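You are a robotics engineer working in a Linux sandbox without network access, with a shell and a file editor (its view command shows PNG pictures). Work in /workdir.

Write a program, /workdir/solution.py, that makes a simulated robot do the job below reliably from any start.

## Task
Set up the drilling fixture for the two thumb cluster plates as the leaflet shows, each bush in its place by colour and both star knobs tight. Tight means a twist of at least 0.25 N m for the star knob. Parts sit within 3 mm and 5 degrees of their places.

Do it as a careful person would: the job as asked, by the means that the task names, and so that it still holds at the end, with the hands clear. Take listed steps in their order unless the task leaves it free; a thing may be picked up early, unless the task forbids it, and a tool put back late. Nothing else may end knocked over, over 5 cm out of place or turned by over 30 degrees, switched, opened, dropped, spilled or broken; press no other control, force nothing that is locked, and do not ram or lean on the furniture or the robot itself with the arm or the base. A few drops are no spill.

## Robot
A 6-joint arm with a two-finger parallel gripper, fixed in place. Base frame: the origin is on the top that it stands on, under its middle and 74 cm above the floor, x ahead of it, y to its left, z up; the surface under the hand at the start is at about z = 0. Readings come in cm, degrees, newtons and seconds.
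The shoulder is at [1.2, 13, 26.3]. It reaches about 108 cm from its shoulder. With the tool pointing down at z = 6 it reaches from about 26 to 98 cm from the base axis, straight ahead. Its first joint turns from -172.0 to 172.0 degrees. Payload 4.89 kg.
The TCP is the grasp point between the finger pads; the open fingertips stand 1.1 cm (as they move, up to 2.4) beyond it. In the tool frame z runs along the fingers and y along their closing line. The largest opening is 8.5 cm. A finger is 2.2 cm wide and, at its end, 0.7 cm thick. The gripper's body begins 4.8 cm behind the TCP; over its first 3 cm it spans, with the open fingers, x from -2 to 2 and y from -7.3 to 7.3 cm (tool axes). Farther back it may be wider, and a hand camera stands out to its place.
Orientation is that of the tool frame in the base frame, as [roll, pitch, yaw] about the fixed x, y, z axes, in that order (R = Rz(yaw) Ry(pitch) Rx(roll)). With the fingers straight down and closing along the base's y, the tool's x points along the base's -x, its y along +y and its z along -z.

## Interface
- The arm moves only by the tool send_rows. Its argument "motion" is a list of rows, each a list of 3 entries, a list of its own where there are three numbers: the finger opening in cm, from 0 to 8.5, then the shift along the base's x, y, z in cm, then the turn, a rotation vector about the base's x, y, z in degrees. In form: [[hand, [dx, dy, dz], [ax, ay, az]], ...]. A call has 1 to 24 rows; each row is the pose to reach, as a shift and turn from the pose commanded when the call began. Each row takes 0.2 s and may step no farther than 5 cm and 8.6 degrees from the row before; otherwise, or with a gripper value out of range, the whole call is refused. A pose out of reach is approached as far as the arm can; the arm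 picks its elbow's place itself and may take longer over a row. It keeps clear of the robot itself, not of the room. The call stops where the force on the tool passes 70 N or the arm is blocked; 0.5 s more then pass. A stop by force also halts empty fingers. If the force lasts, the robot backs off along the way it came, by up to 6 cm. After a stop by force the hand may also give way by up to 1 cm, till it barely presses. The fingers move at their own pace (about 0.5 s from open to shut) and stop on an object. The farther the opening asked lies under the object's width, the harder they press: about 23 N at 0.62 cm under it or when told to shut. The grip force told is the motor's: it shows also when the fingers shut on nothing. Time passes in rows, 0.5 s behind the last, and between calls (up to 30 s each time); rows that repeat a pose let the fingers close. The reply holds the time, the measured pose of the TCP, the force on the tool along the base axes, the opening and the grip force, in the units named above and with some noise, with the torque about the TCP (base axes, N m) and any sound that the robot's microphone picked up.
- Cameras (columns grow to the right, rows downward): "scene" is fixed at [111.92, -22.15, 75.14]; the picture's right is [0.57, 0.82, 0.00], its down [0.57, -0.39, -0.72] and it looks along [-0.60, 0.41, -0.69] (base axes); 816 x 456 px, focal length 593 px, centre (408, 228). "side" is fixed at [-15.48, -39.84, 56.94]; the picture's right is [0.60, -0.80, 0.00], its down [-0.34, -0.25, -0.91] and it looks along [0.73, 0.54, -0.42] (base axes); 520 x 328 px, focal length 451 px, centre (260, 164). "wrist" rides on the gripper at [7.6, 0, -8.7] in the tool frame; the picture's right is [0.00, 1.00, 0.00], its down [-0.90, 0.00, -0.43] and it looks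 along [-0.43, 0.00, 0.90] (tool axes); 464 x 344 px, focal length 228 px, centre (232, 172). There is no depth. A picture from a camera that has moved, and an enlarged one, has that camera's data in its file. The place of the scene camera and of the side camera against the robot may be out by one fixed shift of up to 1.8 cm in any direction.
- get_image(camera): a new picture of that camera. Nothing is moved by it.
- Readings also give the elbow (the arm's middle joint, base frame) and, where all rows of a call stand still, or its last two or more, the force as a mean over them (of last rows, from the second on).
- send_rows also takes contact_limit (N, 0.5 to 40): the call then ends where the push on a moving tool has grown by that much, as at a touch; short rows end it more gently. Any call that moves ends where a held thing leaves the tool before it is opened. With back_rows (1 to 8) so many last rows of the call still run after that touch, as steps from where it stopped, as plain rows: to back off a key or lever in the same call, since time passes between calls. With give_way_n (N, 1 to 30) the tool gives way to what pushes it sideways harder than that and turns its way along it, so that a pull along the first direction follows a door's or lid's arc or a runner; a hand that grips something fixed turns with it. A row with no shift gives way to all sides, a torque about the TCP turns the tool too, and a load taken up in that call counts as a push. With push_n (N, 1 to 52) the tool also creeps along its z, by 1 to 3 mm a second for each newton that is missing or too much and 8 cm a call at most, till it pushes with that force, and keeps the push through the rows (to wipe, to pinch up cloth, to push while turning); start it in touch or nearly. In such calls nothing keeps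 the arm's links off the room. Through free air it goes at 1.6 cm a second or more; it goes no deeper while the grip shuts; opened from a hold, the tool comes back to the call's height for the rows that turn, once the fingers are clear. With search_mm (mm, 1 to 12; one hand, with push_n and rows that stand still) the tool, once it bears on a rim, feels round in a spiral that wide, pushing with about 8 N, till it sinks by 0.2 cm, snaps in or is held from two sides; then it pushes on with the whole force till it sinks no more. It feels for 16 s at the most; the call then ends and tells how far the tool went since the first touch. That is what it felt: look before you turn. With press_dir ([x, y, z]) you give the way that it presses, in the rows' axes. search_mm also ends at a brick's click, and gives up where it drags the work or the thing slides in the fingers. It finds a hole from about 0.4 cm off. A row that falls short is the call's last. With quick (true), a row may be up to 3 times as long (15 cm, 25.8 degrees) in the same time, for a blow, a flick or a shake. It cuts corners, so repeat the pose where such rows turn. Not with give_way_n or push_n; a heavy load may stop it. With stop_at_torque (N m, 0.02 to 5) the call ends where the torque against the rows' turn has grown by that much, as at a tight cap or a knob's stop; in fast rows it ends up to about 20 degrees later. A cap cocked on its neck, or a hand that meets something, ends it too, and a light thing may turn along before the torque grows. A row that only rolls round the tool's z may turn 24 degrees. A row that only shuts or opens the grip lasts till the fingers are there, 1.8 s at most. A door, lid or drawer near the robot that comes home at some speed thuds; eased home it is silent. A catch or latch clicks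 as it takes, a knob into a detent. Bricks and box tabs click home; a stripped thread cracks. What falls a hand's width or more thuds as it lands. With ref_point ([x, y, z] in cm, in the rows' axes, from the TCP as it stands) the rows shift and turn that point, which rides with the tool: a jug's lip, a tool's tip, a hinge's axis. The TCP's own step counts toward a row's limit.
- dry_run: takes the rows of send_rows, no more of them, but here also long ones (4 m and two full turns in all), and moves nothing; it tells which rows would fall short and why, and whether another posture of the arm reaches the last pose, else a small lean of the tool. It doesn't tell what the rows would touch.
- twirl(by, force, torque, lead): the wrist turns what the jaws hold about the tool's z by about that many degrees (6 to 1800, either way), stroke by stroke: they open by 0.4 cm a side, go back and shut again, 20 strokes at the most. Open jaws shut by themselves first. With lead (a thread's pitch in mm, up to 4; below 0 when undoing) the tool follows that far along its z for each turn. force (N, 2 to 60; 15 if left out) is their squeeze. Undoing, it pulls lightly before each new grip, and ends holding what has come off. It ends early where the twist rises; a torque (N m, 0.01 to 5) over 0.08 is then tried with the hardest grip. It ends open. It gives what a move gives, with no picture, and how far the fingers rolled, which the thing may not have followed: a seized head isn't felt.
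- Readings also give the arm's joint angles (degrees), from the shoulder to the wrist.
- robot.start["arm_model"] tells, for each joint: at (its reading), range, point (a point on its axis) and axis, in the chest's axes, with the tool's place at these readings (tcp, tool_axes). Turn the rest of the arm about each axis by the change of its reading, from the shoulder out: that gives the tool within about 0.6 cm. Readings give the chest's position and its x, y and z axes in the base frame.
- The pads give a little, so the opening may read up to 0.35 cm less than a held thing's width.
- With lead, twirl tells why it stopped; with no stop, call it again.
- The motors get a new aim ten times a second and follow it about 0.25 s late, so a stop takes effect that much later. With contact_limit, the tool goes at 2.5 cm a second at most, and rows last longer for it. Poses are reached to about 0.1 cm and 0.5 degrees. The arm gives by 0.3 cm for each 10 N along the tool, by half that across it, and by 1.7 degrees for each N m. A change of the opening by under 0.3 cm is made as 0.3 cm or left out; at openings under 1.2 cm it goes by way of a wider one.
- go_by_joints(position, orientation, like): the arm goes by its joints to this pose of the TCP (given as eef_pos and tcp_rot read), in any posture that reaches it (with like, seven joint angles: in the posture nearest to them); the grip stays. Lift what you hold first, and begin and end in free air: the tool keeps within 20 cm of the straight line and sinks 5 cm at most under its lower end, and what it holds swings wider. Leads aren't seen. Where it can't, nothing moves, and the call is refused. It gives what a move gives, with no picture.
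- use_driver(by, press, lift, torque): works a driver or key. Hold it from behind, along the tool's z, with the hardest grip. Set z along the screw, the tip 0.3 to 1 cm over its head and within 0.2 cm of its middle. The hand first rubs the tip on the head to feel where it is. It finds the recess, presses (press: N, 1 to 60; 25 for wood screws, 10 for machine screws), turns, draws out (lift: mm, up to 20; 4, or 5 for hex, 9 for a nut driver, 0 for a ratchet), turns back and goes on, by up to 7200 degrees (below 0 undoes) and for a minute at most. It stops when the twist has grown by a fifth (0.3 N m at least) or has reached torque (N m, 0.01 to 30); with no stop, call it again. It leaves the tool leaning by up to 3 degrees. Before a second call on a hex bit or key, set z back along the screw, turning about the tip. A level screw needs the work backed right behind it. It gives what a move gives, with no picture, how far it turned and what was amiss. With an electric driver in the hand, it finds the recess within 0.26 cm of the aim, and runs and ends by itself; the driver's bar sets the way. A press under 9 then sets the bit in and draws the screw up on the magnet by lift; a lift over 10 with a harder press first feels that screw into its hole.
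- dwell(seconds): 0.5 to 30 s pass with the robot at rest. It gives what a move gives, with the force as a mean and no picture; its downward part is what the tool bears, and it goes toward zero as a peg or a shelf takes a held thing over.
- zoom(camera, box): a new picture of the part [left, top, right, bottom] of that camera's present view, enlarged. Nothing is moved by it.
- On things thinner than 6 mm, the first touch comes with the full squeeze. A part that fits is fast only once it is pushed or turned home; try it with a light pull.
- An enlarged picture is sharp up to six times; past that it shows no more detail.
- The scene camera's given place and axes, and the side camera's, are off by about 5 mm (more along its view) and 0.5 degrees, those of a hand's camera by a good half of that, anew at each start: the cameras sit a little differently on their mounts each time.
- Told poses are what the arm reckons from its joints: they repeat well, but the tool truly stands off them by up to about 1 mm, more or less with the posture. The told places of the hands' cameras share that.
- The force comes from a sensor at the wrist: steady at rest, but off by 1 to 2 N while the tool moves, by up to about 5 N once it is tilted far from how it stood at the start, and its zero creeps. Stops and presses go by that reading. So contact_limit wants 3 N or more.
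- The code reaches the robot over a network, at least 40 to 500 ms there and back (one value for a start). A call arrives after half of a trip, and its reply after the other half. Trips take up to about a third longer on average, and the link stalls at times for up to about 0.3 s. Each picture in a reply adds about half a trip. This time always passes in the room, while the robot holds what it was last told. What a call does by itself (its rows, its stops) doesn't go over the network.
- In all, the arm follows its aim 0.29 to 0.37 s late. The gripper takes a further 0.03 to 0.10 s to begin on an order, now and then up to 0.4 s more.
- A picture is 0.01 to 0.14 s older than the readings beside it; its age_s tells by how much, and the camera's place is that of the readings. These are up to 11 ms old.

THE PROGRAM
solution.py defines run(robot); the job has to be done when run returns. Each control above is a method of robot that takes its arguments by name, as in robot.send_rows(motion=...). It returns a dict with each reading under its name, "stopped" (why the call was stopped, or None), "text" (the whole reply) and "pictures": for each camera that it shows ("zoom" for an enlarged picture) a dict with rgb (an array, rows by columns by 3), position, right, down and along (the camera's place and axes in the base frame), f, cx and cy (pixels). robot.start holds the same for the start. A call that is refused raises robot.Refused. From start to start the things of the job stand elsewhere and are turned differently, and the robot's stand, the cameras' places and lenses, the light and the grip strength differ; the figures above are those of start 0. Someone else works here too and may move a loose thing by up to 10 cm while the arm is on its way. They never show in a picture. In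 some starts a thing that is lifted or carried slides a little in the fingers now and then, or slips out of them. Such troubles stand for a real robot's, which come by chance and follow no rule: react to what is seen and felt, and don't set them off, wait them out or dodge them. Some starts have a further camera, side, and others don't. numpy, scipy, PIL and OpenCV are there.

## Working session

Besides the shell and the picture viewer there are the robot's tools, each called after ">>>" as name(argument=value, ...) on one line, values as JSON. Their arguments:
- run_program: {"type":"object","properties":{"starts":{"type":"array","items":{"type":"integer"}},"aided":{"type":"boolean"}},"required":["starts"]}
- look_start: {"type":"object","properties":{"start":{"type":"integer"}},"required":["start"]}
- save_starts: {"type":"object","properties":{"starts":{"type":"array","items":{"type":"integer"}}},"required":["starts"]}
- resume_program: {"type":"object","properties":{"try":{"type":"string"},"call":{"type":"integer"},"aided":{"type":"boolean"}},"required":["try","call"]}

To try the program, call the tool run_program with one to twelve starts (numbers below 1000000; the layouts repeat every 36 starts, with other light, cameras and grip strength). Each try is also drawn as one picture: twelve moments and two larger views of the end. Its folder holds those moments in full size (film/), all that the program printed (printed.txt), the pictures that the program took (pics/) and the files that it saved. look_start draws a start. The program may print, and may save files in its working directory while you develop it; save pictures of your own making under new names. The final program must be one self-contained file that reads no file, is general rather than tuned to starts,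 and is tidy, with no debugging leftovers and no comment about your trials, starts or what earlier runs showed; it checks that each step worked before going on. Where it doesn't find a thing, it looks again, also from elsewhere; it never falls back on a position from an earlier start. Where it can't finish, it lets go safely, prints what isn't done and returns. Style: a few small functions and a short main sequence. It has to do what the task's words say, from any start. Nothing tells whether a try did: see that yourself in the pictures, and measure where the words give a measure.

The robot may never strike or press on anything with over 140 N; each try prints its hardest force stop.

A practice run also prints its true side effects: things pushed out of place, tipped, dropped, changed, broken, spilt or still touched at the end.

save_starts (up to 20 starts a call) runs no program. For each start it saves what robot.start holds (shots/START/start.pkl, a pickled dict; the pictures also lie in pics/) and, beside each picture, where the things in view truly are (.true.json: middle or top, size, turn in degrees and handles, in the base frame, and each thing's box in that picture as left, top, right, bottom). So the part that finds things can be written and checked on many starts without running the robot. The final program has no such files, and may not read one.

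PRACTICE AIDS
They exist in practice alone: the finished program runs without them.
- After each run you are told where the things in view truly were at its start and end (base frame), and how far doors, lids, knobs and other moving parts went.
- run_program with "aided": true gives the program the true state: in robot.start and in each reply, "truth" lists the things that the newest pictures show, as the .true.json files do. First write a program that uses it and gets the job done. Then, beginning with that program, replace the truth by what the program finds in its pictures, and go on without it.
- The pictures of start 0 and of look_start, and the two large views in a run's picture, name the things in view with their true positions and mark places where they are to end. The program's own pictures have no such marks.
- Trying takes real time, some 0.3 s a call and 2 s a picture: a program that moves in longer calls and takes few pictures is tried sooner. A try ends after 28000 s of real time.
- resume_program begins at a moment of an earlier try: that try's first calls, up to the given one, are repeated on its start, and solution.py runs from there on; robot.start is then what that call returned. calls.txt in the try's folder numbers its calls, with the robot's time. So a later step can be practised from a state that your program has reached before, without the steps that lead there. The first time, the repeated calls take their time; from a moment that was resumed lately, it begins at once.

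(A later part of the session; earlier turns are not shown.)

```bash
cd /workdir/runs; first(){ awk -v pat="$2" '{print} $0~pat {exit}' $1/log.txt; }; echo == 28; first 042_start28 FAILED | grep -v "fit standing\|stock\|lower missing\|None$" | cut -c1-200 | tail -32; echo == 1;  grep -v "fit standing\|stock\|lower missing\|dry 0 None$" 042_start1/log.txt | awk '{print} /FAILED/{n++} n==2{exit}' | cut -c1-200 | tail -60
```

```text
== 28
  45.3 c37       fit calibrate fixture base share 1.00 d [0. 0. 0.] rot [0. 0. 0.]
  51.3 c42       fit calibrate fixture base share 0.95 d [-0.22 -0.11 -0.27] rot [ 0.    0.   -0.02]
  51.3 c42       fit calibrate fixture base share 0.95 d [ 0. -0.  0.] rot [ 0.  0. -0.]
  51.3 c42       fit calibrate fixture base share 0.94 d [-0.    0.01  0.  ] rot [0.   0.   0.06]
  51.3 c42       fit calibrate fixture base share 0.94 d [-0. -0.  0.] rot [0. 0. 0.]
  51.3 c42   cal [60.03 23.4   0.  ] -0.02 [ 0.04  0.07 -0.26] [ 0.17  0.11 -0.04]
  63.2 c47     near [('drill template', [11.5, 12.5, -0.0], 0.57), ('star knob', [31.1, 11.4, -0.0], 0.89), ('clamp strap', [22.9, 14.0, -0.0], 0.79), ('gold bush', [19.3, -15.2, -0.0], 0.96), ('black
  63.2 c48     plan locating pin [20.    1.23  0.6 ] tilt 0 to [-5.6  1.4  0.4] 0 cpu 0.9 dry 0 slant 0/0 tool [ 0. -0.  5.] take 0.0/2.20 leave 0.0/2.20
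  69.3 c52       fit take_hold locating pin share 0.95 d [-0.01 -0.    0.  ] rot [ 0.  0. -0.]
  83.1 c59     DROP locating pin [10.39  1.29  7.99]
  83.1 c59   PRINT Trying again: a move was stopped (the held thing left the tool).
 102.1 c74     HUNT locating pin at [10.4   1.28  2.  ] cpu 3 ('mid', array([76.96, 24.79,  2.4 ]), 'fx', array([16.93,  1.39,  2.4 ]), 'tilt 0 share 0.88') truth []
 102.1 c75     plan locating pin [16.93  1.39 -0.  ] tilt 0 to [-5.6  1.4  0.4] 0 cpu 0.3 dry 0 slant 0/0 tool [0. 0. 5.] take 0.0/2.20 leave 0.0/2.20
 112.1 c79       fit take_hold locating pin share 1.00 d [-0.04  0.    0.  ] rot [ 0.  0. -0.]
 126.8 c88       fit look_in_hand locating pin share 0.98 d [-0.02 -0.    0.  ] rot [-0.  0.  0.]
 126.8 c88       fit look_in_hand locating pin share 0.66 d [-0.15 -0.05 -0.91] rot [ 0.38  6.02 -0.04]
 132.4 c91       send_rows {'contact_limit': 8} | stopped in row 8: the force on the tool changed by as much as was asked; the commanded pose now lies on the row's line, as far along as the tool got [
 135.7 c94       fit is_seen_at locating pin share 0.79 d [ 0.02 -0.02  0.  ] rot [0.   0.   0.04]
 135.7 c94   DONE locating pin
 142.1 c99     near [('star knob', [31.1, 11.4, -0.0], 0.97), ('star knob', [38.0, 12.9, -0.0], 0.89), ('gold bush', [19.3, -15.2, -0.0], 0.94), ('black bush', [32.0, -3.2, 0.6], 0.93), ('black bush',
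 142.1 c100    plan locating pin [24.    1.22  0.6 ] tilt 0 to [ 5.4 -1.3  0.4] 0 cpu 0.5 dry 0 slant 0/0 tool [ 0. -0.  5.] take 0.0/2.20 leave 0.0/2.20
 152.3 c104      fit take_hold locating pin share 0.96 d [ 0.   -0.02  0.  ] rot [ 0.  0. -0.]
 166.0 c111    DROP locating pin [11.53 -0.52  8.03]
 166.0 c111  PRINT Trying again: a move was stopped (the held thing left the tool).
 185.1 c126    HUNT locating pin at [11.54 -0.51  2.  ] cpu 4 ('mid', array([75.37, 23.91,  0.73]), 'fx', array([15.35,  0.51,  0.73]), 'tilt 90 share 0.60') truth []
 185.1 c126    shove locating pin False cpu 0.5
 278.9 c182    HUNT locating pin at [-8. -0.  2.] cpu 4 ('mid', array([46.92, 21.04,  1.66]), 'fx', array([-13.1 ,  -2.37,   1.66]), 'tilt 90 share 0.58') truth []
 278.9 c182    shove locating pin False cpu 13.2
 323.6 c194    HUNT locating pin at [8. 0. 2.] cpu 4 ('mid', array([75.74, 24.16,  0.75]), 'fx', array([15.72,  0.76,  0.75]), 'tilt 90 share 0.58') truth []
 323.6 c194    shove locating pin False cpu 4.2
 368.1 c206    HUNT locating pin at [26.  0.  2.] cpu 3 None truth []
 399.0 c230  PRINT FAILED no locating pin was found that can be taken
== 1
  33.2 c32       fit calibrate fixture base share 0.88 d [-0.  0.  0.] rot [0. 0. 0.]
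  37.9 c37       fit calibrate fixture base share 0.97 d [-0.02 -0.28  0.58] rot [ 0.    0.   -0.05]
  37.9 c37       fit calibrate fixture base share 0.97 d [ 0. -0.  0.] rot [0. 0. 0.]
  42.6 c42       fit calibrate fixture base share 0.89 d [-0.04 -0.35  0.63] rot [ 0.    0.   -0.01]
  42.6 c42       fit calibrate fixture base share 0.88 d [-0.    0.   -0.01] rot [ 0.  0. -0.]
  42.6 c42       fit calibrate fixture base share 0.92 d [-0.02  0.02  0.  ] rot [ 0.    0.   -0.32]
  42.6 c42       fit calibrate fixture base share 0.92 d [0. 0. 0.] rot [ 0.  0. -0.]
  42.6 c42   cal [ 51.91 -25.76   0.  ] -45.01 [-0.09 -0.2   0.6 ] [ 0.09 -0.29  0.29]
  52.8 c47     near [('star knob', [30.6, 8.7, -0.0], 0.94), ('clamp strap', [23.3, 11.3, -0.0], 0.82), ('clamp strap', [11.8, 10.7, -0.0], 0.93), ('clamp washer', [32.8, 1.8, 2.0], 0.92), ('clamp was
  52.8 c48     plan locating pin [20.88  2.13  0.6 ] tilt 0 to [-5.6  1.4  0.4] 0 cpu 0.8 dry 0 slant 0/0 tool [0. 0. 5.] take 0.0/2.20 leave 0.0/2.20
  57.8 c52       fit take_hold locating pin share 0.94 d [-0.06  0.02  0.  ] rot [ 0.  0. -0.]
  69.4 c59     DROP locating pin [17.57  1.99  6.2 ]
  69.4 c59   PRINT Trying again: a move was stopped (the held thing left the tool).
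  86.1 c74     HUNT locating pin at [17.56  1.99  2.  ] cpu 3 ('mid', array([ 72.31, -42.82,   2.1 ]), 'fx', array([26.49,  2.36,  2.1 ]), 'tilt 66 share 0.59') truth []
  86.1 c74     shove locating pin False cpu 4.3
 103.3 c79     near [('star knob', [30.6, 8.7, -0.0], 0.82), ('star knob', [34.8, 15.9, 0.0], 0.9), ('clamp strap', [23.3, 11.3, -0.0], 0.95), ('clamp strap', [11.8, 10.7, -0.0], 0.91), ('black bush',
 115.4 c91     HUNT locating pin at [24.9   2.02  2.  ] cpu 3 ('mid', array([ 65.73, -42.81,   1.68]), 'fx', array([21.83, -2.28,  1.68]), 'tilt 90 share 0.54') truth []
 115.4 c92     plan locating pin [19.47 -1.86  1.68] tilt 90 to [ 10.8  -27.86   0.5 ] 90 cpu 0.3 dry 0 slant 0/0 tool [-2.41 -0.    3.4 ] take 0.0/2.20 leave 0.0/2.20
 124.3 c96       fit take_hold locating pin share 0.40 d [-0.   -0.06  0.  ] rot [0.   0.   0.73]
 124.3 c96   PRINT Trying again: the locating pin is no longer where it was.
 141.4 c110    HUNT locating pin at [21.83 -2.28  2.  ] cpu 4 ('mid', array([ 72.28, -42.82,   2.16]), 'fx', array([26.46,  2.34,  2.16]), 'tilt 66 share 0.67') truth []
 141.4 c111    plan locating pin [24.3   2.04  1.17] tilt 66 to [-5.6  1.4  0.4] 0 cpu 1.0 dry 0 slant 30/48 tool [2.09 0.   4.47] take 7.2/2.20 leave 1.6/2.20
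 151.7 c115      fit take_hold locating pin share 0.82 d [ 0.05 -0.03  0.  ] rot [-0.   -0.   -0.26]
 165.0 c122    DROP locating pin [9.58 3.36 6.46]
 165.0 c122  PRINT Trying again: a move was stopped (the held thing left the tool).
 180.0 c136    HUNT locating pin at [10.44  1.95  2.  ] cpu 4 ('mid', array([ 65.54, -42.59,   1.58]), 'fx', array([21.54, -2.26,  1.58]), 'tilt 59 share 0.50') truth []
 180.0 c137    plan locating pin [23.59 -2.56  0.35] tilt 59 to [-5.6  1.4  0.4] 0 cpu 1.6 dry 0 slant 12/48 tool [1.91 0.   4.71] take 0.9/2.20 leave 1.6/2.20
 188.6 c141      fit take_hold locating pin share 0.50 d [-0.08  0.19  0.  ] rot [-0.   -0.    1.59]
 194.0 c144  PRINT Trying again: the locating pin is not in the hand.
 212.0 c158    HUNT locating pin at [21.35 -2.18  2.  ] cpu 4 ('mid', array([ 66.47, -42.48,   1.55]), 'fx', array([22.12, -1.53,  1.55]), 'tilt 90 share 0.52') truth []
 212.0 c159    plan locating pin [19.75 -1.16  1.55] tilt 90 to [ 10.8  -27.86   0.5 ] 90 cpu 1.2 dry 0 slant 0/0 tool [-2.41  0.    3.4 ] take 1.3/2.20 leave 0.0/2.20
 222.8 c163      fit take_hold locating pin share 0.40 d [ 0.08 -0.07 -0.  ] rot [ 0.   -0.    0.38]
 222.8 c163  PRINT Trying again: the locating pin is no longer where it was.
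 240.0 c177    HUNT locating pin at [22.12 -1.53  2.  ] cpu 4 ('mid', array([ 66.48, -42.48,   1.63]), 'fx', array([22.13, -1.52,  1.63]), 'tilt 90 share 0.52') truth []
 240.0 c178    plan locating pin [19.76 -1.13  1.63] tilt 90 to [ 10.8  -27.86   0.5 ] 90 cpu 0.3 dry 0 slant 0/0 tool [-2.41  0.    3.4 ] take 0.0/2.20 leave 0.0/2.20
 249.9 c182      fit take_hold locating pin share 0.40 d [-0.02  0.    0.  ] rot [0.   0.   1.53]
 249.9 c182  PRINT Trying again: the locating pin is no longer where it was.
 267.0 c196    HUNT locating pin at [22.13 -1.52  2.  ] cpu 4 ('mid', array([ 66.48, -42.49,   1.59]), 'fx', array([22.13, -1.52,  1.59]), 'tilt 90 share 0.55') truth []
 267.0 c197    plan locating pin [19.76 -1.18  1.59] tilt 90 to [ 10.8  -27.86   0.5 ] 90 cpu 0.7 dry 0 slant 0/0 tool [-2.41  0.    3.4 ] take 0.7/2.20 leave 0.0/2.20
 277.5 c201      fit take_hold locating pin share 0.40 d [ 0.01 -0.02  0.  ] rot [-0.  -0.   0.3]
 277.5 c201  PRINT Trying again: the locating pin is no longer where it was.
 294.6 c215    HUNT locating pin at [22.13 -1.52  2.  ] cpu 4 None truth []
 345.7 c260    near [('star knob', [30.6, 8.7, -0.0], 0.94), ('clamp strap', [23.2, 11.2, -0.0], 0.94), ('clamp strap', [11.8, 10.7, -0.0], 0.94), ('black bush', [31.9, -12.6, -0.0], 0.94), ('black bu
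 358.7 c272    HUNT locating pin at [-8.  0.  2.] cpu 3 None truth []
 373.9 c284    HUNT locating pin at [8. 0. 2.] cpu 3 ('mid', array([ 58.94, -32.7 ,   4.26]), 'fx', array([9.88, 0.07, 4.26]), 'tilt 0 share 0.52') truth []
 373.9 c284    shove locating pin False cpu 9.9
 414.2 c295    HUNT locating pin at [26. -0.  2.] cpu 3 ('mid', array([ 66.52, -42.5 ,   1.49]), 'fx', array([22.17, -1.5 ,  1.49]), 'tilt 83 share 0.50') truth []
 414.2 c295    shove locating pin False cpu 1.1
 458.1 c324    near [('star knob', [30.6, 8.7, -0.0], 0.95), ('clamp strap', [23.2, 11.2, -0.0], 0.94), ('clamp strap', [11.8, 10.7, -0.0], 0.94), ('black bush', [32.0, -12.6, -0.0], 0.94), ('black bu
 460.1 c328    near [('star knob', [30.6, 8.8, -0.0], 0.91), ('clamp strap', [23.3, 11.3, -0.0], 0.95), ('clamp strap', [11.8, 10.7, -0.0], 0.81), ('black bush', [32.0, -12.6, -0.0], 0.91), ('clamp wa
 460.1 c328  PRINT FAILED no locating pin was found that can be taken
 505.0 c373    near [('star knob', [30.6, 8.7, -0.0], 0.95), ('clamp strap', [23.3, 11.2, -0.0], 0.95), ('clamp strap', [11.8, 10.7, -0.0], 0.95), ('black bush', [32.0, -12.6, -0.0], 0.94), ('black bu
 517.8 c385    HUNT locating pin at [-8.  0.  2.] cpu 3 ('mid', array([ 44.33, -14.85,   1.58]), 'fx', array([-13.07,   2.35,   1.58]), 'tilt 90 share 0.51') truth []
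 517.8 c385    shove locating pin False cpu 12.5
 560.5 c397    HUNT locating pin at [8. 0. 2.] cpu 3 ('mid', array([ 58.94, -32.69,   4.27]), 'fx', array([9.87, 0.07, 4.27]), 'tilt 0 share 0.52') truth []
 560.5 c397    shove locating pin False cpu 10.6
 600.9 c408    HUNT locating pin at [26. -0.  2.] cpu 3 None truth []
 634.0 c437    near [('star knob', [30.6, 8.7, -0.0], 0.93), ('clamp strap', [23.3, 11.2, -0.0], 0.9), ('clamp strap', [11.8, 10.7, -0.0], 0.93), ('black bush', [32.0, -12.6, -0.0], 0.94), ('black bus
 636.0 c441    near [('star knob', [30.7, 8.8, -0.0], 0.96), ('clamp strap', [23.3, 11.3, -0.0], 0.96), ('clamp strap', [11.9, 10.7, -0.0], 0.82), ('black bush', [32.0, -12.6, -0.0], 0.9), ('clamp was
 636.0 c441  PRINT FAILED no locating pin was found that can be taken
```

```bash
cd /workdir/runs; for s in 13 25; do echo == $s; grep -B5 "DONE .* bush" 042_start$s/log.txt | cut -c1-190 | grep -v "^--" | grep "DROP\|is_seen\|DONE\|HUNT\|lower"; done; grep -A6 "DROP clamp washer" 042_start13/log.txt | cut -c1-200 | tail -12; grep -h "DROP" 042_*/log.txt | awk '{print $4,$5}' | sort | uniq -c
```

```text
== 13
 392.9 c288      lower missing 0.06 w 2.00
 395.7 c291      fit is_seen_at gold bush share 0.93 d [-0.04 -0.04  0.  ] rot [ 0.    0.   -0.04]
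 395.7 c291  DONE gold bush
 422.1 c312    DROP gold bush [2.91 1.27 4.76]
 424.9 c315      fit is_seen_at gold bush share 0.92 d [-0.07 -0.09  0.  ] rot [0.   0.   0.01]
 424.9 c315  DONE gold bush
 487.2 c364      lower missing 0.86 w 1.96
 508.3 c368      fit is_seen_at black bush share 0.93 d [-0.27  0.01  0.  ] rot [ 0.    0.   -0.06]
 508.3 c368  DONE black bush
 701.5 c499      lower missing 1.00 w 2.00
 708.7 c503      fit is_seen_at black bush share 0.92 d [-0.24  0.06  0.  ] rot [ 0.    0.   -0.05]
 708.7 c503  DONE black bush
== 25
 504.5 c300      lower missing 0.84 w 2.01
 526.6 c304      fit is_seen_at gold bush share 0.93 d [-0.23  0.12  0.  ] rot [ 0.    0.   -0.05]
 526.6 c304  DONE gold bush
 561.9 c326      lower missing 1.00 w 1.92
 570.0 c330      fit is_seen_at gold bush share 0.94 d [-0.11  0.11  0.  ] rot [ 0.    0.   -0.05]
 570.0 c330  DONE gold bush
 599.9 c351      lower missing 1.00 w 1.95
 611.1 c355      fit is_seen_at black bush share 0.92 d [-0.07 -0.06  0.  ] rot [ 0.    0.   -0.05]
 611.1 c355  DONE black bush
 700.1 c406    DROP black bush [ 0.82 -1.27  4.84]
 703.5 c409      fit is_seen_at black bush share 0.90 d [ 0.04 -0.01  0.  ] rot [ 0.    0.   -0.07]
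 703.5 c409  DONE black bush
 857.5 c613    plan clamp washer [24.06  1.1   1.12] tilt 0 to [-9.8 -0.   5.3] 0 cpu 6.2 dry 0 None
 857.5 c613    plan clamp washer [24.06  1.1   1.12] tilt 0 to [ 15.17 -15.83  -0.  ] 0 cpu 6.3 dry 0 None
 857.5 c613    plan clamp washer [24.06  1.1   1.12] tilt 0 to [  3.17 -15.83  -0.  ] 0 cpu 6.3 dry 0 None
 857.5 c613    plan clamp washer [24.06  1.1   1.12] tilt 0 to [ 23.5  -19.17  -0.  ] 0 cpu 6.9 dry 0 None
--
 912.3 c631    DROP clamp washer [-9.88 -0.02  7.99]
 912.3 c631  PRINT Trying again: a move was stopped (the held thing left the tool).
 915.1 c634      fit is_seen_at clamp washer share 0.52 d [ 0.33 -0.37  0.  ] rot [ 0.    0.   -0.02]
 928.8 c647    HUNT clamp washer at [-9.88 -0.02  2.  ] cpu 1 ('mid', array([45.01, -4.73,  6.51]), 'fx', array([-9.79, -0.04,  6.51]), 'tilt 23 share 0.79') truth []
 928.8 c648    plan clamp washer [-9.81  0.03  6.32] tilt 23 to [-9.8 -0.   5.3] 0 cpu 5.9 dry 0 slant 11/12 tool [0.88 0.   2.13] take 0.9/3.45 leave 0.6/3.45
 938.3 c652      fit take_hold clamp washer share 0.70 d [-0.1  -0.03  0.  ] rot [-0.   0.  10.3]
 941.7 c654      lower missing 0.07 w 3.44
      5 backing board
     15 black bush
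     10 clamp strap
      9 clamp washer
      5 drill template
     16 gold bush
     11 locating pin
     13 star knob
     11 thumb cluster
```

```bash
cd /workdir; ls dev | head -100; wc -l dev/p*_*.py; cat dev/mk.sh
```

```text
c1.py
c10.py
c11.py
c12.py
c13.py
c14.py
c15.py
c16.py
c17.py
c18.py
c19.py
c2.py
c20.py
c21.py
c22.py
c23.py
c24.py
c25.py
c26.py
c27.py
c28.py
c29.py
c3.py
c30.py
c31.py
c32.py
c33.py
c34.py
c35.py
c36.py
c37.py
c38.py
c39.py
c4.py
c40.py
c5.py
c6.py
c7.py
c8.py
c9.py
cal.pkl
col.py
d1.py
d3.py
d4.py
d5.py
d6.py
dbg.py
devlib.py
drop.py
e0.npy
e1.py
e2.py
e3.py
e4.py
final_v1.txt
lay.py
m1.py
m2.py
m3.py
m4.py
m5.py
meas.py
mk.sh
only.py
p1_arm.py
p2_new.txt
p2_pic.py
p3_parts.py
p4_see.py
p5_bench.py
p6_plan.py
p7_do.py
p9_main.py
res.py
short.py
x0.py
  216 dev/p1_arm.py
  155 dev/p2_pic.py
  140 dev/p3_parts.py
  274 dev/p4_see.py
  193 dev/p5_bench.py
  306 dev/p6_plan.py
  412 dev/p7_do.py
   54 dev/p9_main.py
 1750 total
#!/bin/bash
cd /workdir/dev
cat p[0-9]_*.py > /tmp/final.py
if [ "$1" = final ]; then cp /tmp/final.py ../solution.py; else cat /tmp/final.py dbg.py $2 > ../solution.py; fi
python3 -c "import ast;ast.parse(open('/workdir/solution.py').read())"; wc -l /tmp/final.py; python3 --version
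```

```bash
cd /workdir; dev/mk.sh final; cat dev/p7_do.py dev/p9_main.py
```

```text
1750 /tmp/final.py
Python 3.13.15


# ---------------------------------------------------------------- looking

SAFE_HEIGHT = 38.0
LOOK_SHIFTS = (0.0, -9.0, 6.0)          # of the viewpoints, from one search to the next


def go_to(arm, bench, goal):
    """Goes to a pose, round whatever is in the way; False if there is no such way."""
    for path in islice(routes(bench.obstacles(), arm.pose, goal, arm.width, arm.load), 4):
        if arm.can_follow(*path):
            for pose in path:
                arm.move(pose, 4.8 if arm.load is None else 3.5)
            return True
    return False


def travel(arm, bench, goal):
    if not go_to(arm, bench, goal):
        raise Trouble("there is no clear way")


def withdraw(arm, bench):
    """Takes the hand up to a pose high in front of the fixture."""
    travel(arm, bench, drawn_in(bench.fixture @ frame(0, -8, SAFE_HEIGHT - 6) @ DOWN, 0))


def viewpoints(arm, point, distance, yaw=None):
    """Poses in reach from which the camera looks down at a point, the steepest first."""
    outward = bearing(point - SHOULDER) if yaw is None else yaw
    for lean, turn in product((8, 0, 18, -8, -16, 28, -24, -32, -40), (0, -40, 40, -90, 90)):
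        tool = viewpoint(point, distance, outward + turn, lean)
        if in_reach(tool, 1.5) and arm.can_follow(tool):
            yield tool


def look_from_high(arm, point, distance, yaw=None):
    """Goes over everything to a view of this point, and takes pictures."""
    for tool in viewpoints(arm, point, distance, yaw):
        tool = at_height(tool, max(tool[2, 3], SAFE_HEIGHT - 6))
        if in_reach(tool, 0.5):
            arm.move(tool)
            return True
    return False


def find_fixture(arm, camera, shift):
    """Looks for the base where the scene camera is aimed, and then all round there."""
    scene = arm.robot.start["pictures"]["scene"]
    along = np.array(scene["along"])
    aim = scene["position"] - along * scene["position"][2] / along[2]
    around = frame(*aim, bearing(aim - SHOULDER)) @ frame(y=shift)
    arm.move(at_height(arm.pose, SAFE_HEIGHT))
    arm.move(frame(*(apply(around, (-8, 0, SAFE_HEIGHT)) - arm.pose[:3, 3]) * 0.6) @ arm.pose)
    pictures = []
    for offset in [(0, 0, 0), (-22, 0, 0), (12, 0, 0), (-10, -22, 0), (-10, 15, 0)]:
        if look_from_high(arm, apply(around, offset), 52):
            pictures += camera.wide()
            camera.bench = bench_colour(pictures)
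            view = TopView(pictures, camera.bench, raised(around, BASE_TOP), (110, 110), 3)
            for _, spot, _ in sightings(view, BASE, 0.72):
                pose, share = fit(BASE, at_height(spot, 0), pictures, (1, 1, 0.5, 0, 0, 5), 1.0)
                if share > 0.45:
                    ahead = pose[:3, 0] @ (pose[:3, 3] - SHOULDER) > 0
                    return at_height(pose, 0) @ frame(yaw=0 if ahead else 180)
    raise Trouble("the fixture's base was not found")


def survey(arm, bench, shift):
    """Looks over the whole work area, and notes the easel and the loose parts."""
    camera, pictures = bench.camera, []
    arm.grip(MAX_OPENING)
    if bench.easel is not None:
        withdraw(arm, bench)
    for x, y in ((-24, 0), (2, 0), (27, 0), (37, 26), (35, -26), (10, -30), (-24, -26)):
        if y == 0 or not any(p.shows(apply(bench.fixture, (x, y, 0))) for p in pictures):
            aim = apply(bench.fixture, (min(x, 27) + shift / 3, 0.65 * y + shift, 0))
            if look_from_high(arm, aim, 45, bearing(bench.fixture[:, 0])):
                pictures += camera.wide()
    return pictures


def take_stock(bench, pictures):
    colour = bench.camera.bench = bench_colour(pictures)
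    bench.map = TopView(pictures, colour, bench.fixture, (90, 76), 3)
    if bench.easel is None:
        bench.easel = find_easel(bench.map)
    if bench.easel is None:
        raise Trouble("the leaflet was not found")
    bench.update(TopView(pictures, colour, raised(bench.fixture, VIEW_HEIGHT), (90, 76), 5))


def calibrate(arm, bench, overview):
    """Measures the base's pose and the error of the camera's mount, from three sides."""
    camera, pictures, seen = bench.camera, [], []
    corners = BASE.hull[::25]
    for x, yaw, lean in ((7, 60, 5), (0, -10, 15), (-7, -80, 5)):
        point = apply(bench.fixture, (x, 0, BASE_TOP))
        tool = viewpoint(point, 26, bearing(bench.fixture[:, 0]) + yaw, lean)
        travel(arm, bench, tool)
        pair = camera.wide()
        pose, _ = fit(BASE, bench.fixture, pair, (1, 1, 0.5, 0, 0, 5), 1.2)
        pose, share = fit(BASE, pose, pair, (1, 1, 0.5, 0, 0, 5), 0.6)
        pictures += pair
        seen += [(pair[0].told, apply(pair[0].to_camera @ pose, corners))] if share > 0.5 else []

    def misses(x):
        points = apply(bench.fixture @ frame(x[0], x[1], 0, x[2]), corners)
        error = twist(x[3:6], x[6:])
        return np.concatenate([x[3:]] + [(apply(inv(told @ error), points) - there).ravel()
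                                         for told, there in seen])
    x = least_squares(misses, np.zeros(9)).x
    pose, pictures = bench.fixture @ frame(x[0], x[1], 0, x[2]), pictures + overview
    for picture in pictures:
        picture.correct(twist(x[3:6], x[6:]))
    mount_freedom = (0.3, 0.3, 0.4, 0.3, 0.3, 0.3)
    for span in (0.25, 0.12):
        pose, share = fit(BASE, pose, pictures, (1, 1, 0, 0, 0, 3), span, mount_freedom)
    if share < 0.6:
        raise Trouble("the fixture's base could not be measured")
    bench.fixture, camera.error = pose, inv(pictures[0].told) @ pictures[0].camera


def has_room(bench, tool):
    return is_allowed(tool, 1.5) and clearance(tool, hand_boxes(MAX_OPENING), bench.obstacles()) > 2


def look_near(arm, bench, point):
    """Looks down at a point from nearby, and returns the loose parts around it."""
    for tool in viewpoints(arm, point, 30):
        if has_room(bench, tool) and go_to(arm, bench, tool):
            camera, centre = bench.camera, frame(point[0], point[1], VIEW_HEIGHT)
            return bench.update(TopView([camera.ahead()], camera.bench, centre, (36, 36), 6))
    return []


def look_around(arm, bench, point):
    """Pictures of a point's surroundings from three sides."""
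    outward, pictures = bearing(point - SHOULDER), []
    tools = [viewpoint(point, 28, outward + turn, lean)
             for turn, lean in product(range(-90, 91, 30), (-32, -22, -12, 8, 26))]
    tools = [tool for tool in tools if has_room(bench, tool)]

    def merit(tool):
        eye = (tool @ CAMERA_MOUNT)[:3, 3]
        spread = min([length(eye - picture.eye) for picture in pictures] + [15])
        turn = length(turn_of(tool @ inv(arm.pose)))
        return spread - abs(length((eye - point)[:2]) - 9) / 2 - turn / 60
    while tools and len(pictures) < 3:
        if go_to(arm, bench, tools.pop(int(np.argmax([merit(tool) for tool in tools])))):
            pictures.append(bench.camera.ahead())
    return pictures


def hunt(arm, bench, kind, point):
    """Searches round a point for a part that may lie anyhow; what it finds is the stray then."""
    point = np.array([point[0], point[1], 2.0])
    arm.grip(MAX_OPENING)
    pictures = look_around(arm, bench, point)
    bench.stray = bench.search(kind, point, pictures) if len(pictures) > 1 else None
    return bench.stray


def known_parts(arm, bench, kind):
    """Yields the known loose parts of a kind, each one just seen from nearby."""
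    known = [part.middle for part in bench.loose if part.kind is kind]
    for point in sorted(known, key=lambda p: length(p - bench.fixture[:3, 3])):
        found = [part for part in look_near(arm, bench, point) if part.kind is kind]
        part = min(found, key=lambda part: length(part.middle - point), default=None)
        if part is not None and part.share < 0.65:
            bench.forget(part)
            part = hunt(arm, bench, kind, part.middle)
        if part is not None:
            yield part


def locate(arm, bench, kind):
    """Yields parts of a kind: the stray first, then those known, then what a new search finds."""
    if bench.stray is not None and hunt(arm, bench, kind, bench.stray.middle):
        yield bench.stray
    yield from known_parts(arm, bench, kind)
    for shift in LOOK_SHIFTS:
        take_stock(bench, survey(arm, bench, shift))
        yield from known_parts(arm, bench, kind)
        spots = list(apply(bench.fixture, [(-8, 0, 0), (8, 0, 0), (26, 0, 0)])) if shift < 0 else []
        for spot in bench.odd_spots(kind)[:3] + spots:
            if hunt(arm, bench, kind, spot):
                yield bench.stray


# ---------------------------------------------------------------- handling

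def lower(arm, tool, force, step=0.3):
    """Goes down to a pose or till it touches; returns the height that is still missing."""
    arm.glide(tool, step, contact_limit=force)
    return arm.pose[2, 3] - tool[2, 3]


def is_holding(arm):
    return arm.load is not None and abs(arm.width - arm.load.take.width + 0.1) < 0.4


def check_hold(arm):
    if not is_holding(arm):
        raise Trouble(f"the {arm.load.kind.name} is not in the hand")


def take_hold(arm, bench, part, take):
    kind = part.kind
    arm.opening = min(MAX_OPENING, take.opening + 2.0)
    travel(arm, bench, hover(take.tool, part))
    may_turn = kind.order > 0 or 10 < tilt_of(part.pose) < 170
    pose, share = fit(kind, part.pose, [bench.camera.close_up(kind, part.pose)],
                      (1, 1, 0, 0, 0, 10 * may_turn), 0.5)
    if share < (0.45 if apart(pose, part.pose) < 0.25 else 0.68):
        raise Trouble(f"the {kind.name} is no longer where it was")
    bench.forget(part)
    bench.stray, moved = Part(kind, pose), pose @ inv(part.pose)
    # To pinch a thin part that lies flat, the fingertips go right down to what it lies on.
    tool = raised(moved @ take.tool, -0.1 if kind.height < 0.5 and take.hold < 0.5 else 0.0)
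    arm.opening = take.opening
    arm.move(hover(tool, part, 0.7))
    if lower(arm, tool, 6, 0.45) > 0.15:
        bench.failed_grasps.add(take.style)
        raise Trouble(f"the fingers met something beside the {kind.name}")
    arm.grip(0.0)
    arm.load, bench.stray = Load(kind, inv(arm.pose) @ moved @ take.pose, take), None
    check_hold(arm)


def lift(arm):
    arm.move(raised(arm.pose, LIFT), 0.7)
    check_hold(arm)


def look_in_hand(arm, bench):
    """Measures how the part sits in the hand now."""
    load, kind = arm.load, arm.load.kind
    check_hold(arm)
    picture = bench.camera.close_up(kind, arm.pose @ load.pose)
    guess = picture.tool @ load.pose
    pose, share = fit(kind, guess, [picture], (0.3, 0.3, 0, 0, 0, 3 * bool(kind.order)), 0.3)
    slid, slid_share = fit(kind, guess, [picture], FREE, 0.8)
    if slid_share > share + (0.25 if share > 0.55 else 0.1):
        pose, share = slid, slid_share
    if share > 0.45:
        load.pose = inv(picture.tool) @ pose


def line_up(arm, bench, goal, entry):
    """Holds the part just over its pin or hole; returns the tool's pose for its seat."""
    look_in_hand(arm, bench)
    tool = goal @ inv(arm.load.pose)
    for _ in range(2):
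        arm.move(raised(tool, entry + 0.5 - goal[2, 3]))
    return tool


def seat(arm, bench, goal, entry):
    """Lowers the held part over its pin or into its hole."""
    for _ in range(3):
        tool = line_up(arm, bench, goal, entry)
        if lower(arm, raised(tool, -0.1), 8) > 0.35 and is_holding(arm):
            arm.send([arm.pose] * 3, push_n=10, search_mm=4, press_dir=[0, 0, -1])
        check_hold(arm)
        if arm.pose[2, 3] - tool[2, 3] < np.clip((entry - goal[2, 3]) / 2, 0.25, 0.8):
            return
        arm.move(at_height(arm.pose, tool[2, 3] + entry + 0.8 - goal[2, 3]), 0.7)
    raise Trouble(f"the {arm.load.kind.name} does not go into its place")


def start_thread(arm, bench, goal, entry):
    """Sets the held knob on its stud and turns it, till a light pull shows that it has caught."""
    for search in ({}, {"search_mm": 3}, {"search_mm": 5}):
        lower(arm, line_up(arm, bench, goal, entry), 5, 0.2)
        arm.send([arm.pose] * 3, push_n=8, **search)
        check_hold(arm)
        arm.send([arm.pose @ frame(yaw=turn) for turn in (20, 40, 60, 60)], push_n=6)
        screwed = arm.pose
        arm.move(raised(screwed, 0.15))
        arm.glide(raised(screwed, 0.8), 0.2, contact_limit=5)
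        if arm.pose[2, 3] < screwed[2, 3] + 0.3:
            return
    raise Trouble("the star knob does not catch on its thread")


def tighten(arm, goal):
    """Screws the knob that is held on its stud down till it is tight, or else takes it off."""
    check_hold(arm)
    seated = (goal @ inv(arm.load.pose))[2, 3]
    missing = arm.pose[2, 3] - seated
    for _ in range(9):
        missing -= arm.twirl(1800, KNOB_TORQUE)
        tight = "torque asked for" in arm.text
        if tight and min(missing, arm.pose[2, 3] - seated) < 0.5:
            return
        if tight or arm.width < 1 or arm.pose[2, 3] < seated - 0.8:
            break
    for _ in range(4):
        if not is_holding(arm):
            arm.twirl(-1800, 2 * KNOB_TORQUE)
    raise Trouble("the star knob does not run down to its seat")


def let_go(arm, bench, opening):
    """Opens the fingers and draws them clear. What they held is the stray then."""
    if arm.load is not None:
        bench.stray, arm.load = Part(arm.load.kind, arm.pose @ arm.load.pose), None
    arm.grip(opening)
    arm.glide(raised(arm.pose, 4.0), 1.5)


def set_down(arm, bench, access):
    tool = access.pose @ inv(arm.load.pose)
    travel(arm, bench, raised(tool, LIFT))
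    lower(arm, raised(tool, -0.1), 4)
    let_go(arm, bench, access.opening)


def free_hand(arm, bench):
    """After a trouble: a part that is still held goes back to where it was taken."""
    try:
        if is_holding(arm):
            return set_down(arm, bench, arm.load.take)
    except Trouble:
        if is_holding(arm):
            lower(arm, at_height(arm.pose, 0), 4)
    return let_go(arm, bench, max(arm.width, 1.0) + 0.6)


def shove(arm, bench, part, strokes):
    """Slides a part with the fingertips, by the first of these strokes that the arm can make."""
    points = bench.obstacles(without=part)
    for stroke in islice((stroke for stroke in strokes if stroke.has_room(points, part)), 20):
        first, last, above = stroke.first, stroke.last, hover(stroke.first, part)
        arm.grip(stroke.opening)
        if arm.can_follow(raised(last, 8), above, first, last) and go_to(arm, bench, above):
            bench.forget(part)
            bench.stray = part
            if lower(arm, first, 6) > 0.15 or arm.glide(last, 0.5, contact_limit=10):
                raise Trouble(f"the {part.kind.name} does not slide")
            bench.stray = Part(part.kind, last @ inv(first) @ part.pose)
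            arm.move(hover(last, part, 2.0), 1.0)
            return True
    return False


def make_handy(arm, bench, part, goals):
    """Brings a part to where, or into the way in which, it can be taken for fitting."""
    if part.kind is PLATE and len(bench.slots) == 2:
        if shove(arm, bench, part, along_stand(bench, part)):
            return True
    for places in waysides(bench, part, goals):
        way = plan(arm, bench, part, places, LIFT)
        if way is not None:
            take_hold(arm, bench, part, way[0])
            lift(arm)
            set_down(arm, bench, way[1])
            return True
    return False


def carry_out(arm, bench, part, way, entry):
    """Takes a part and fits it; True if that has shown it to be in its place."""
    take, leave = way
    on_stud = part.kind is KNOB and is_at(part.pose, leave.pose, 1.5)
    take_hold(arm, bench, part, take)
    if not on_stud:
        lift(arm)
        travel(arm, bench, at_height(leave.pose, entry + 1.2) @ inv(arm.load.pose))
    if part.kind is not KNOB:
        seat(arm, bench, leave.pose, entry)
    else:
        if not on_stud:
            start_thread(arm, bench, leave.pose, entry)
        tighten(arm, leave.pose)
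    let_go(arm, bench, leave.opening)
    return part.kind is KNOB


def bring(arm, bench, kind, goal, entry):
    """Brings a part of this kind to its place, or at least to where it is better to take.
    True if it is known to be in its place."""
    goals, height = turned(goal, 0 if kind is KNOB else kind.order), entry + 1.2 - goal[2, 3]
    ceiling = {PIN: 13.0, PLATE: 7.0}.get(kind, 8.0)
    for part in locate(arm, bench, kind):
        if kind is not KNOB and any(is_at(part.pose, pose, 0.3) for pose in goals):
            return True
        way = plan(arm, bench, part, goals, height, kind is KNOB, ceiling)
        if way is None and make_handy(arm, bench, part, goals):
            return False
        way = way or plan(arm, bench, part, goals, height, kind is KNOB)
        if way is not None:
            return carry_out(arm, bench, part, way, entry)
        if shove(arm, bench, part, out_of_corner(bench, part)):
            return False
    raise Impasse(f"no {kind.name} was found that can be taken")


def is_at(pose, goal, height):
    return (apart(pose, goal) < 0.45 and abs(pose[2, 3] - goal[2, 3]) < height and tilt_of(pose) < 8
            and (length(turn_of(pose @ inv(goal))) < 20 or height > 1))


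def is_seen_at(bench, goal):
    """Whether the part that has just left the hand is seen in its place."""
    part = bench.stray
    if part is None or part.kind is KNOB or apart(part.pose, goal) > 0.8:
        return False
    pose, share = fit(part.kind, goal, [bench.camera.close_up(part.kind, goal)])
    return share > (0.72 if part.kind is PLATE else 0.5) and apart(pose, goal) < 0.45


# ---------------------------------------------------------------- the job

def measure_bench(arm, shift):
    """Finds and measures everything on the bench."""
    camera = Camera(arm)
    bench = Bench(camera, find_fixture(arm, camera, shift))
    overview = survey(arm, bench, shift)
    take_stock(bench, overview)
    calibrate(arm, bench, overview)
    bench.easel, bench.slots = None, []
    take_stock(bench, overview)
    return bench


def prepare(arm):
    for shift in LOOK_SHIFTS:
        try:
            return measure_bench(arm, shift)
        except Trouble as trouble:
            print(f"Looking again: {trouble}.")
    raise Trouble("the bench could not be made out")


def do_step(arm, bench, kind, goal, entry):
    for _ in range(10):
        try:
            done = bring(arm, bench, kind, goal, entry)
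        except Impasse:
            raise
        except Trouble as trouble:
            print(f"Trying again: {trouble}.")
            free_hand(arm, bench)
            done = False
        if done or is_seen_at(bench, goal):
            bench.stray, bench.failed_grasps = None, set()
            bench.fitted.append(Part(kind, goal))
            return
    raise Trouble(f"the {kind.name} could not be fitted")


def run(robot):
    arm = Arm(robot)
    steps = [(kind, frame(x, y, z), entry) for kind, places, z, entry in LEAFLET for x, y in places]
    try:
        bench = prepare(arm)
        while steps:
            kind, place, entry = steps[0]
            do_step(arm, bench, kind, bench.fixture @ place, entry)
            steps.pop(0)
    except Trouble as trouble:
        print(f"Stopped: {trouble}. Not fitted: {', '.join(kind.name for kind, _, _ in steps)}.")
    arm.glide(at_height(arm.pose, max(arm.pose[2, 3], 24)), 4.8)
```

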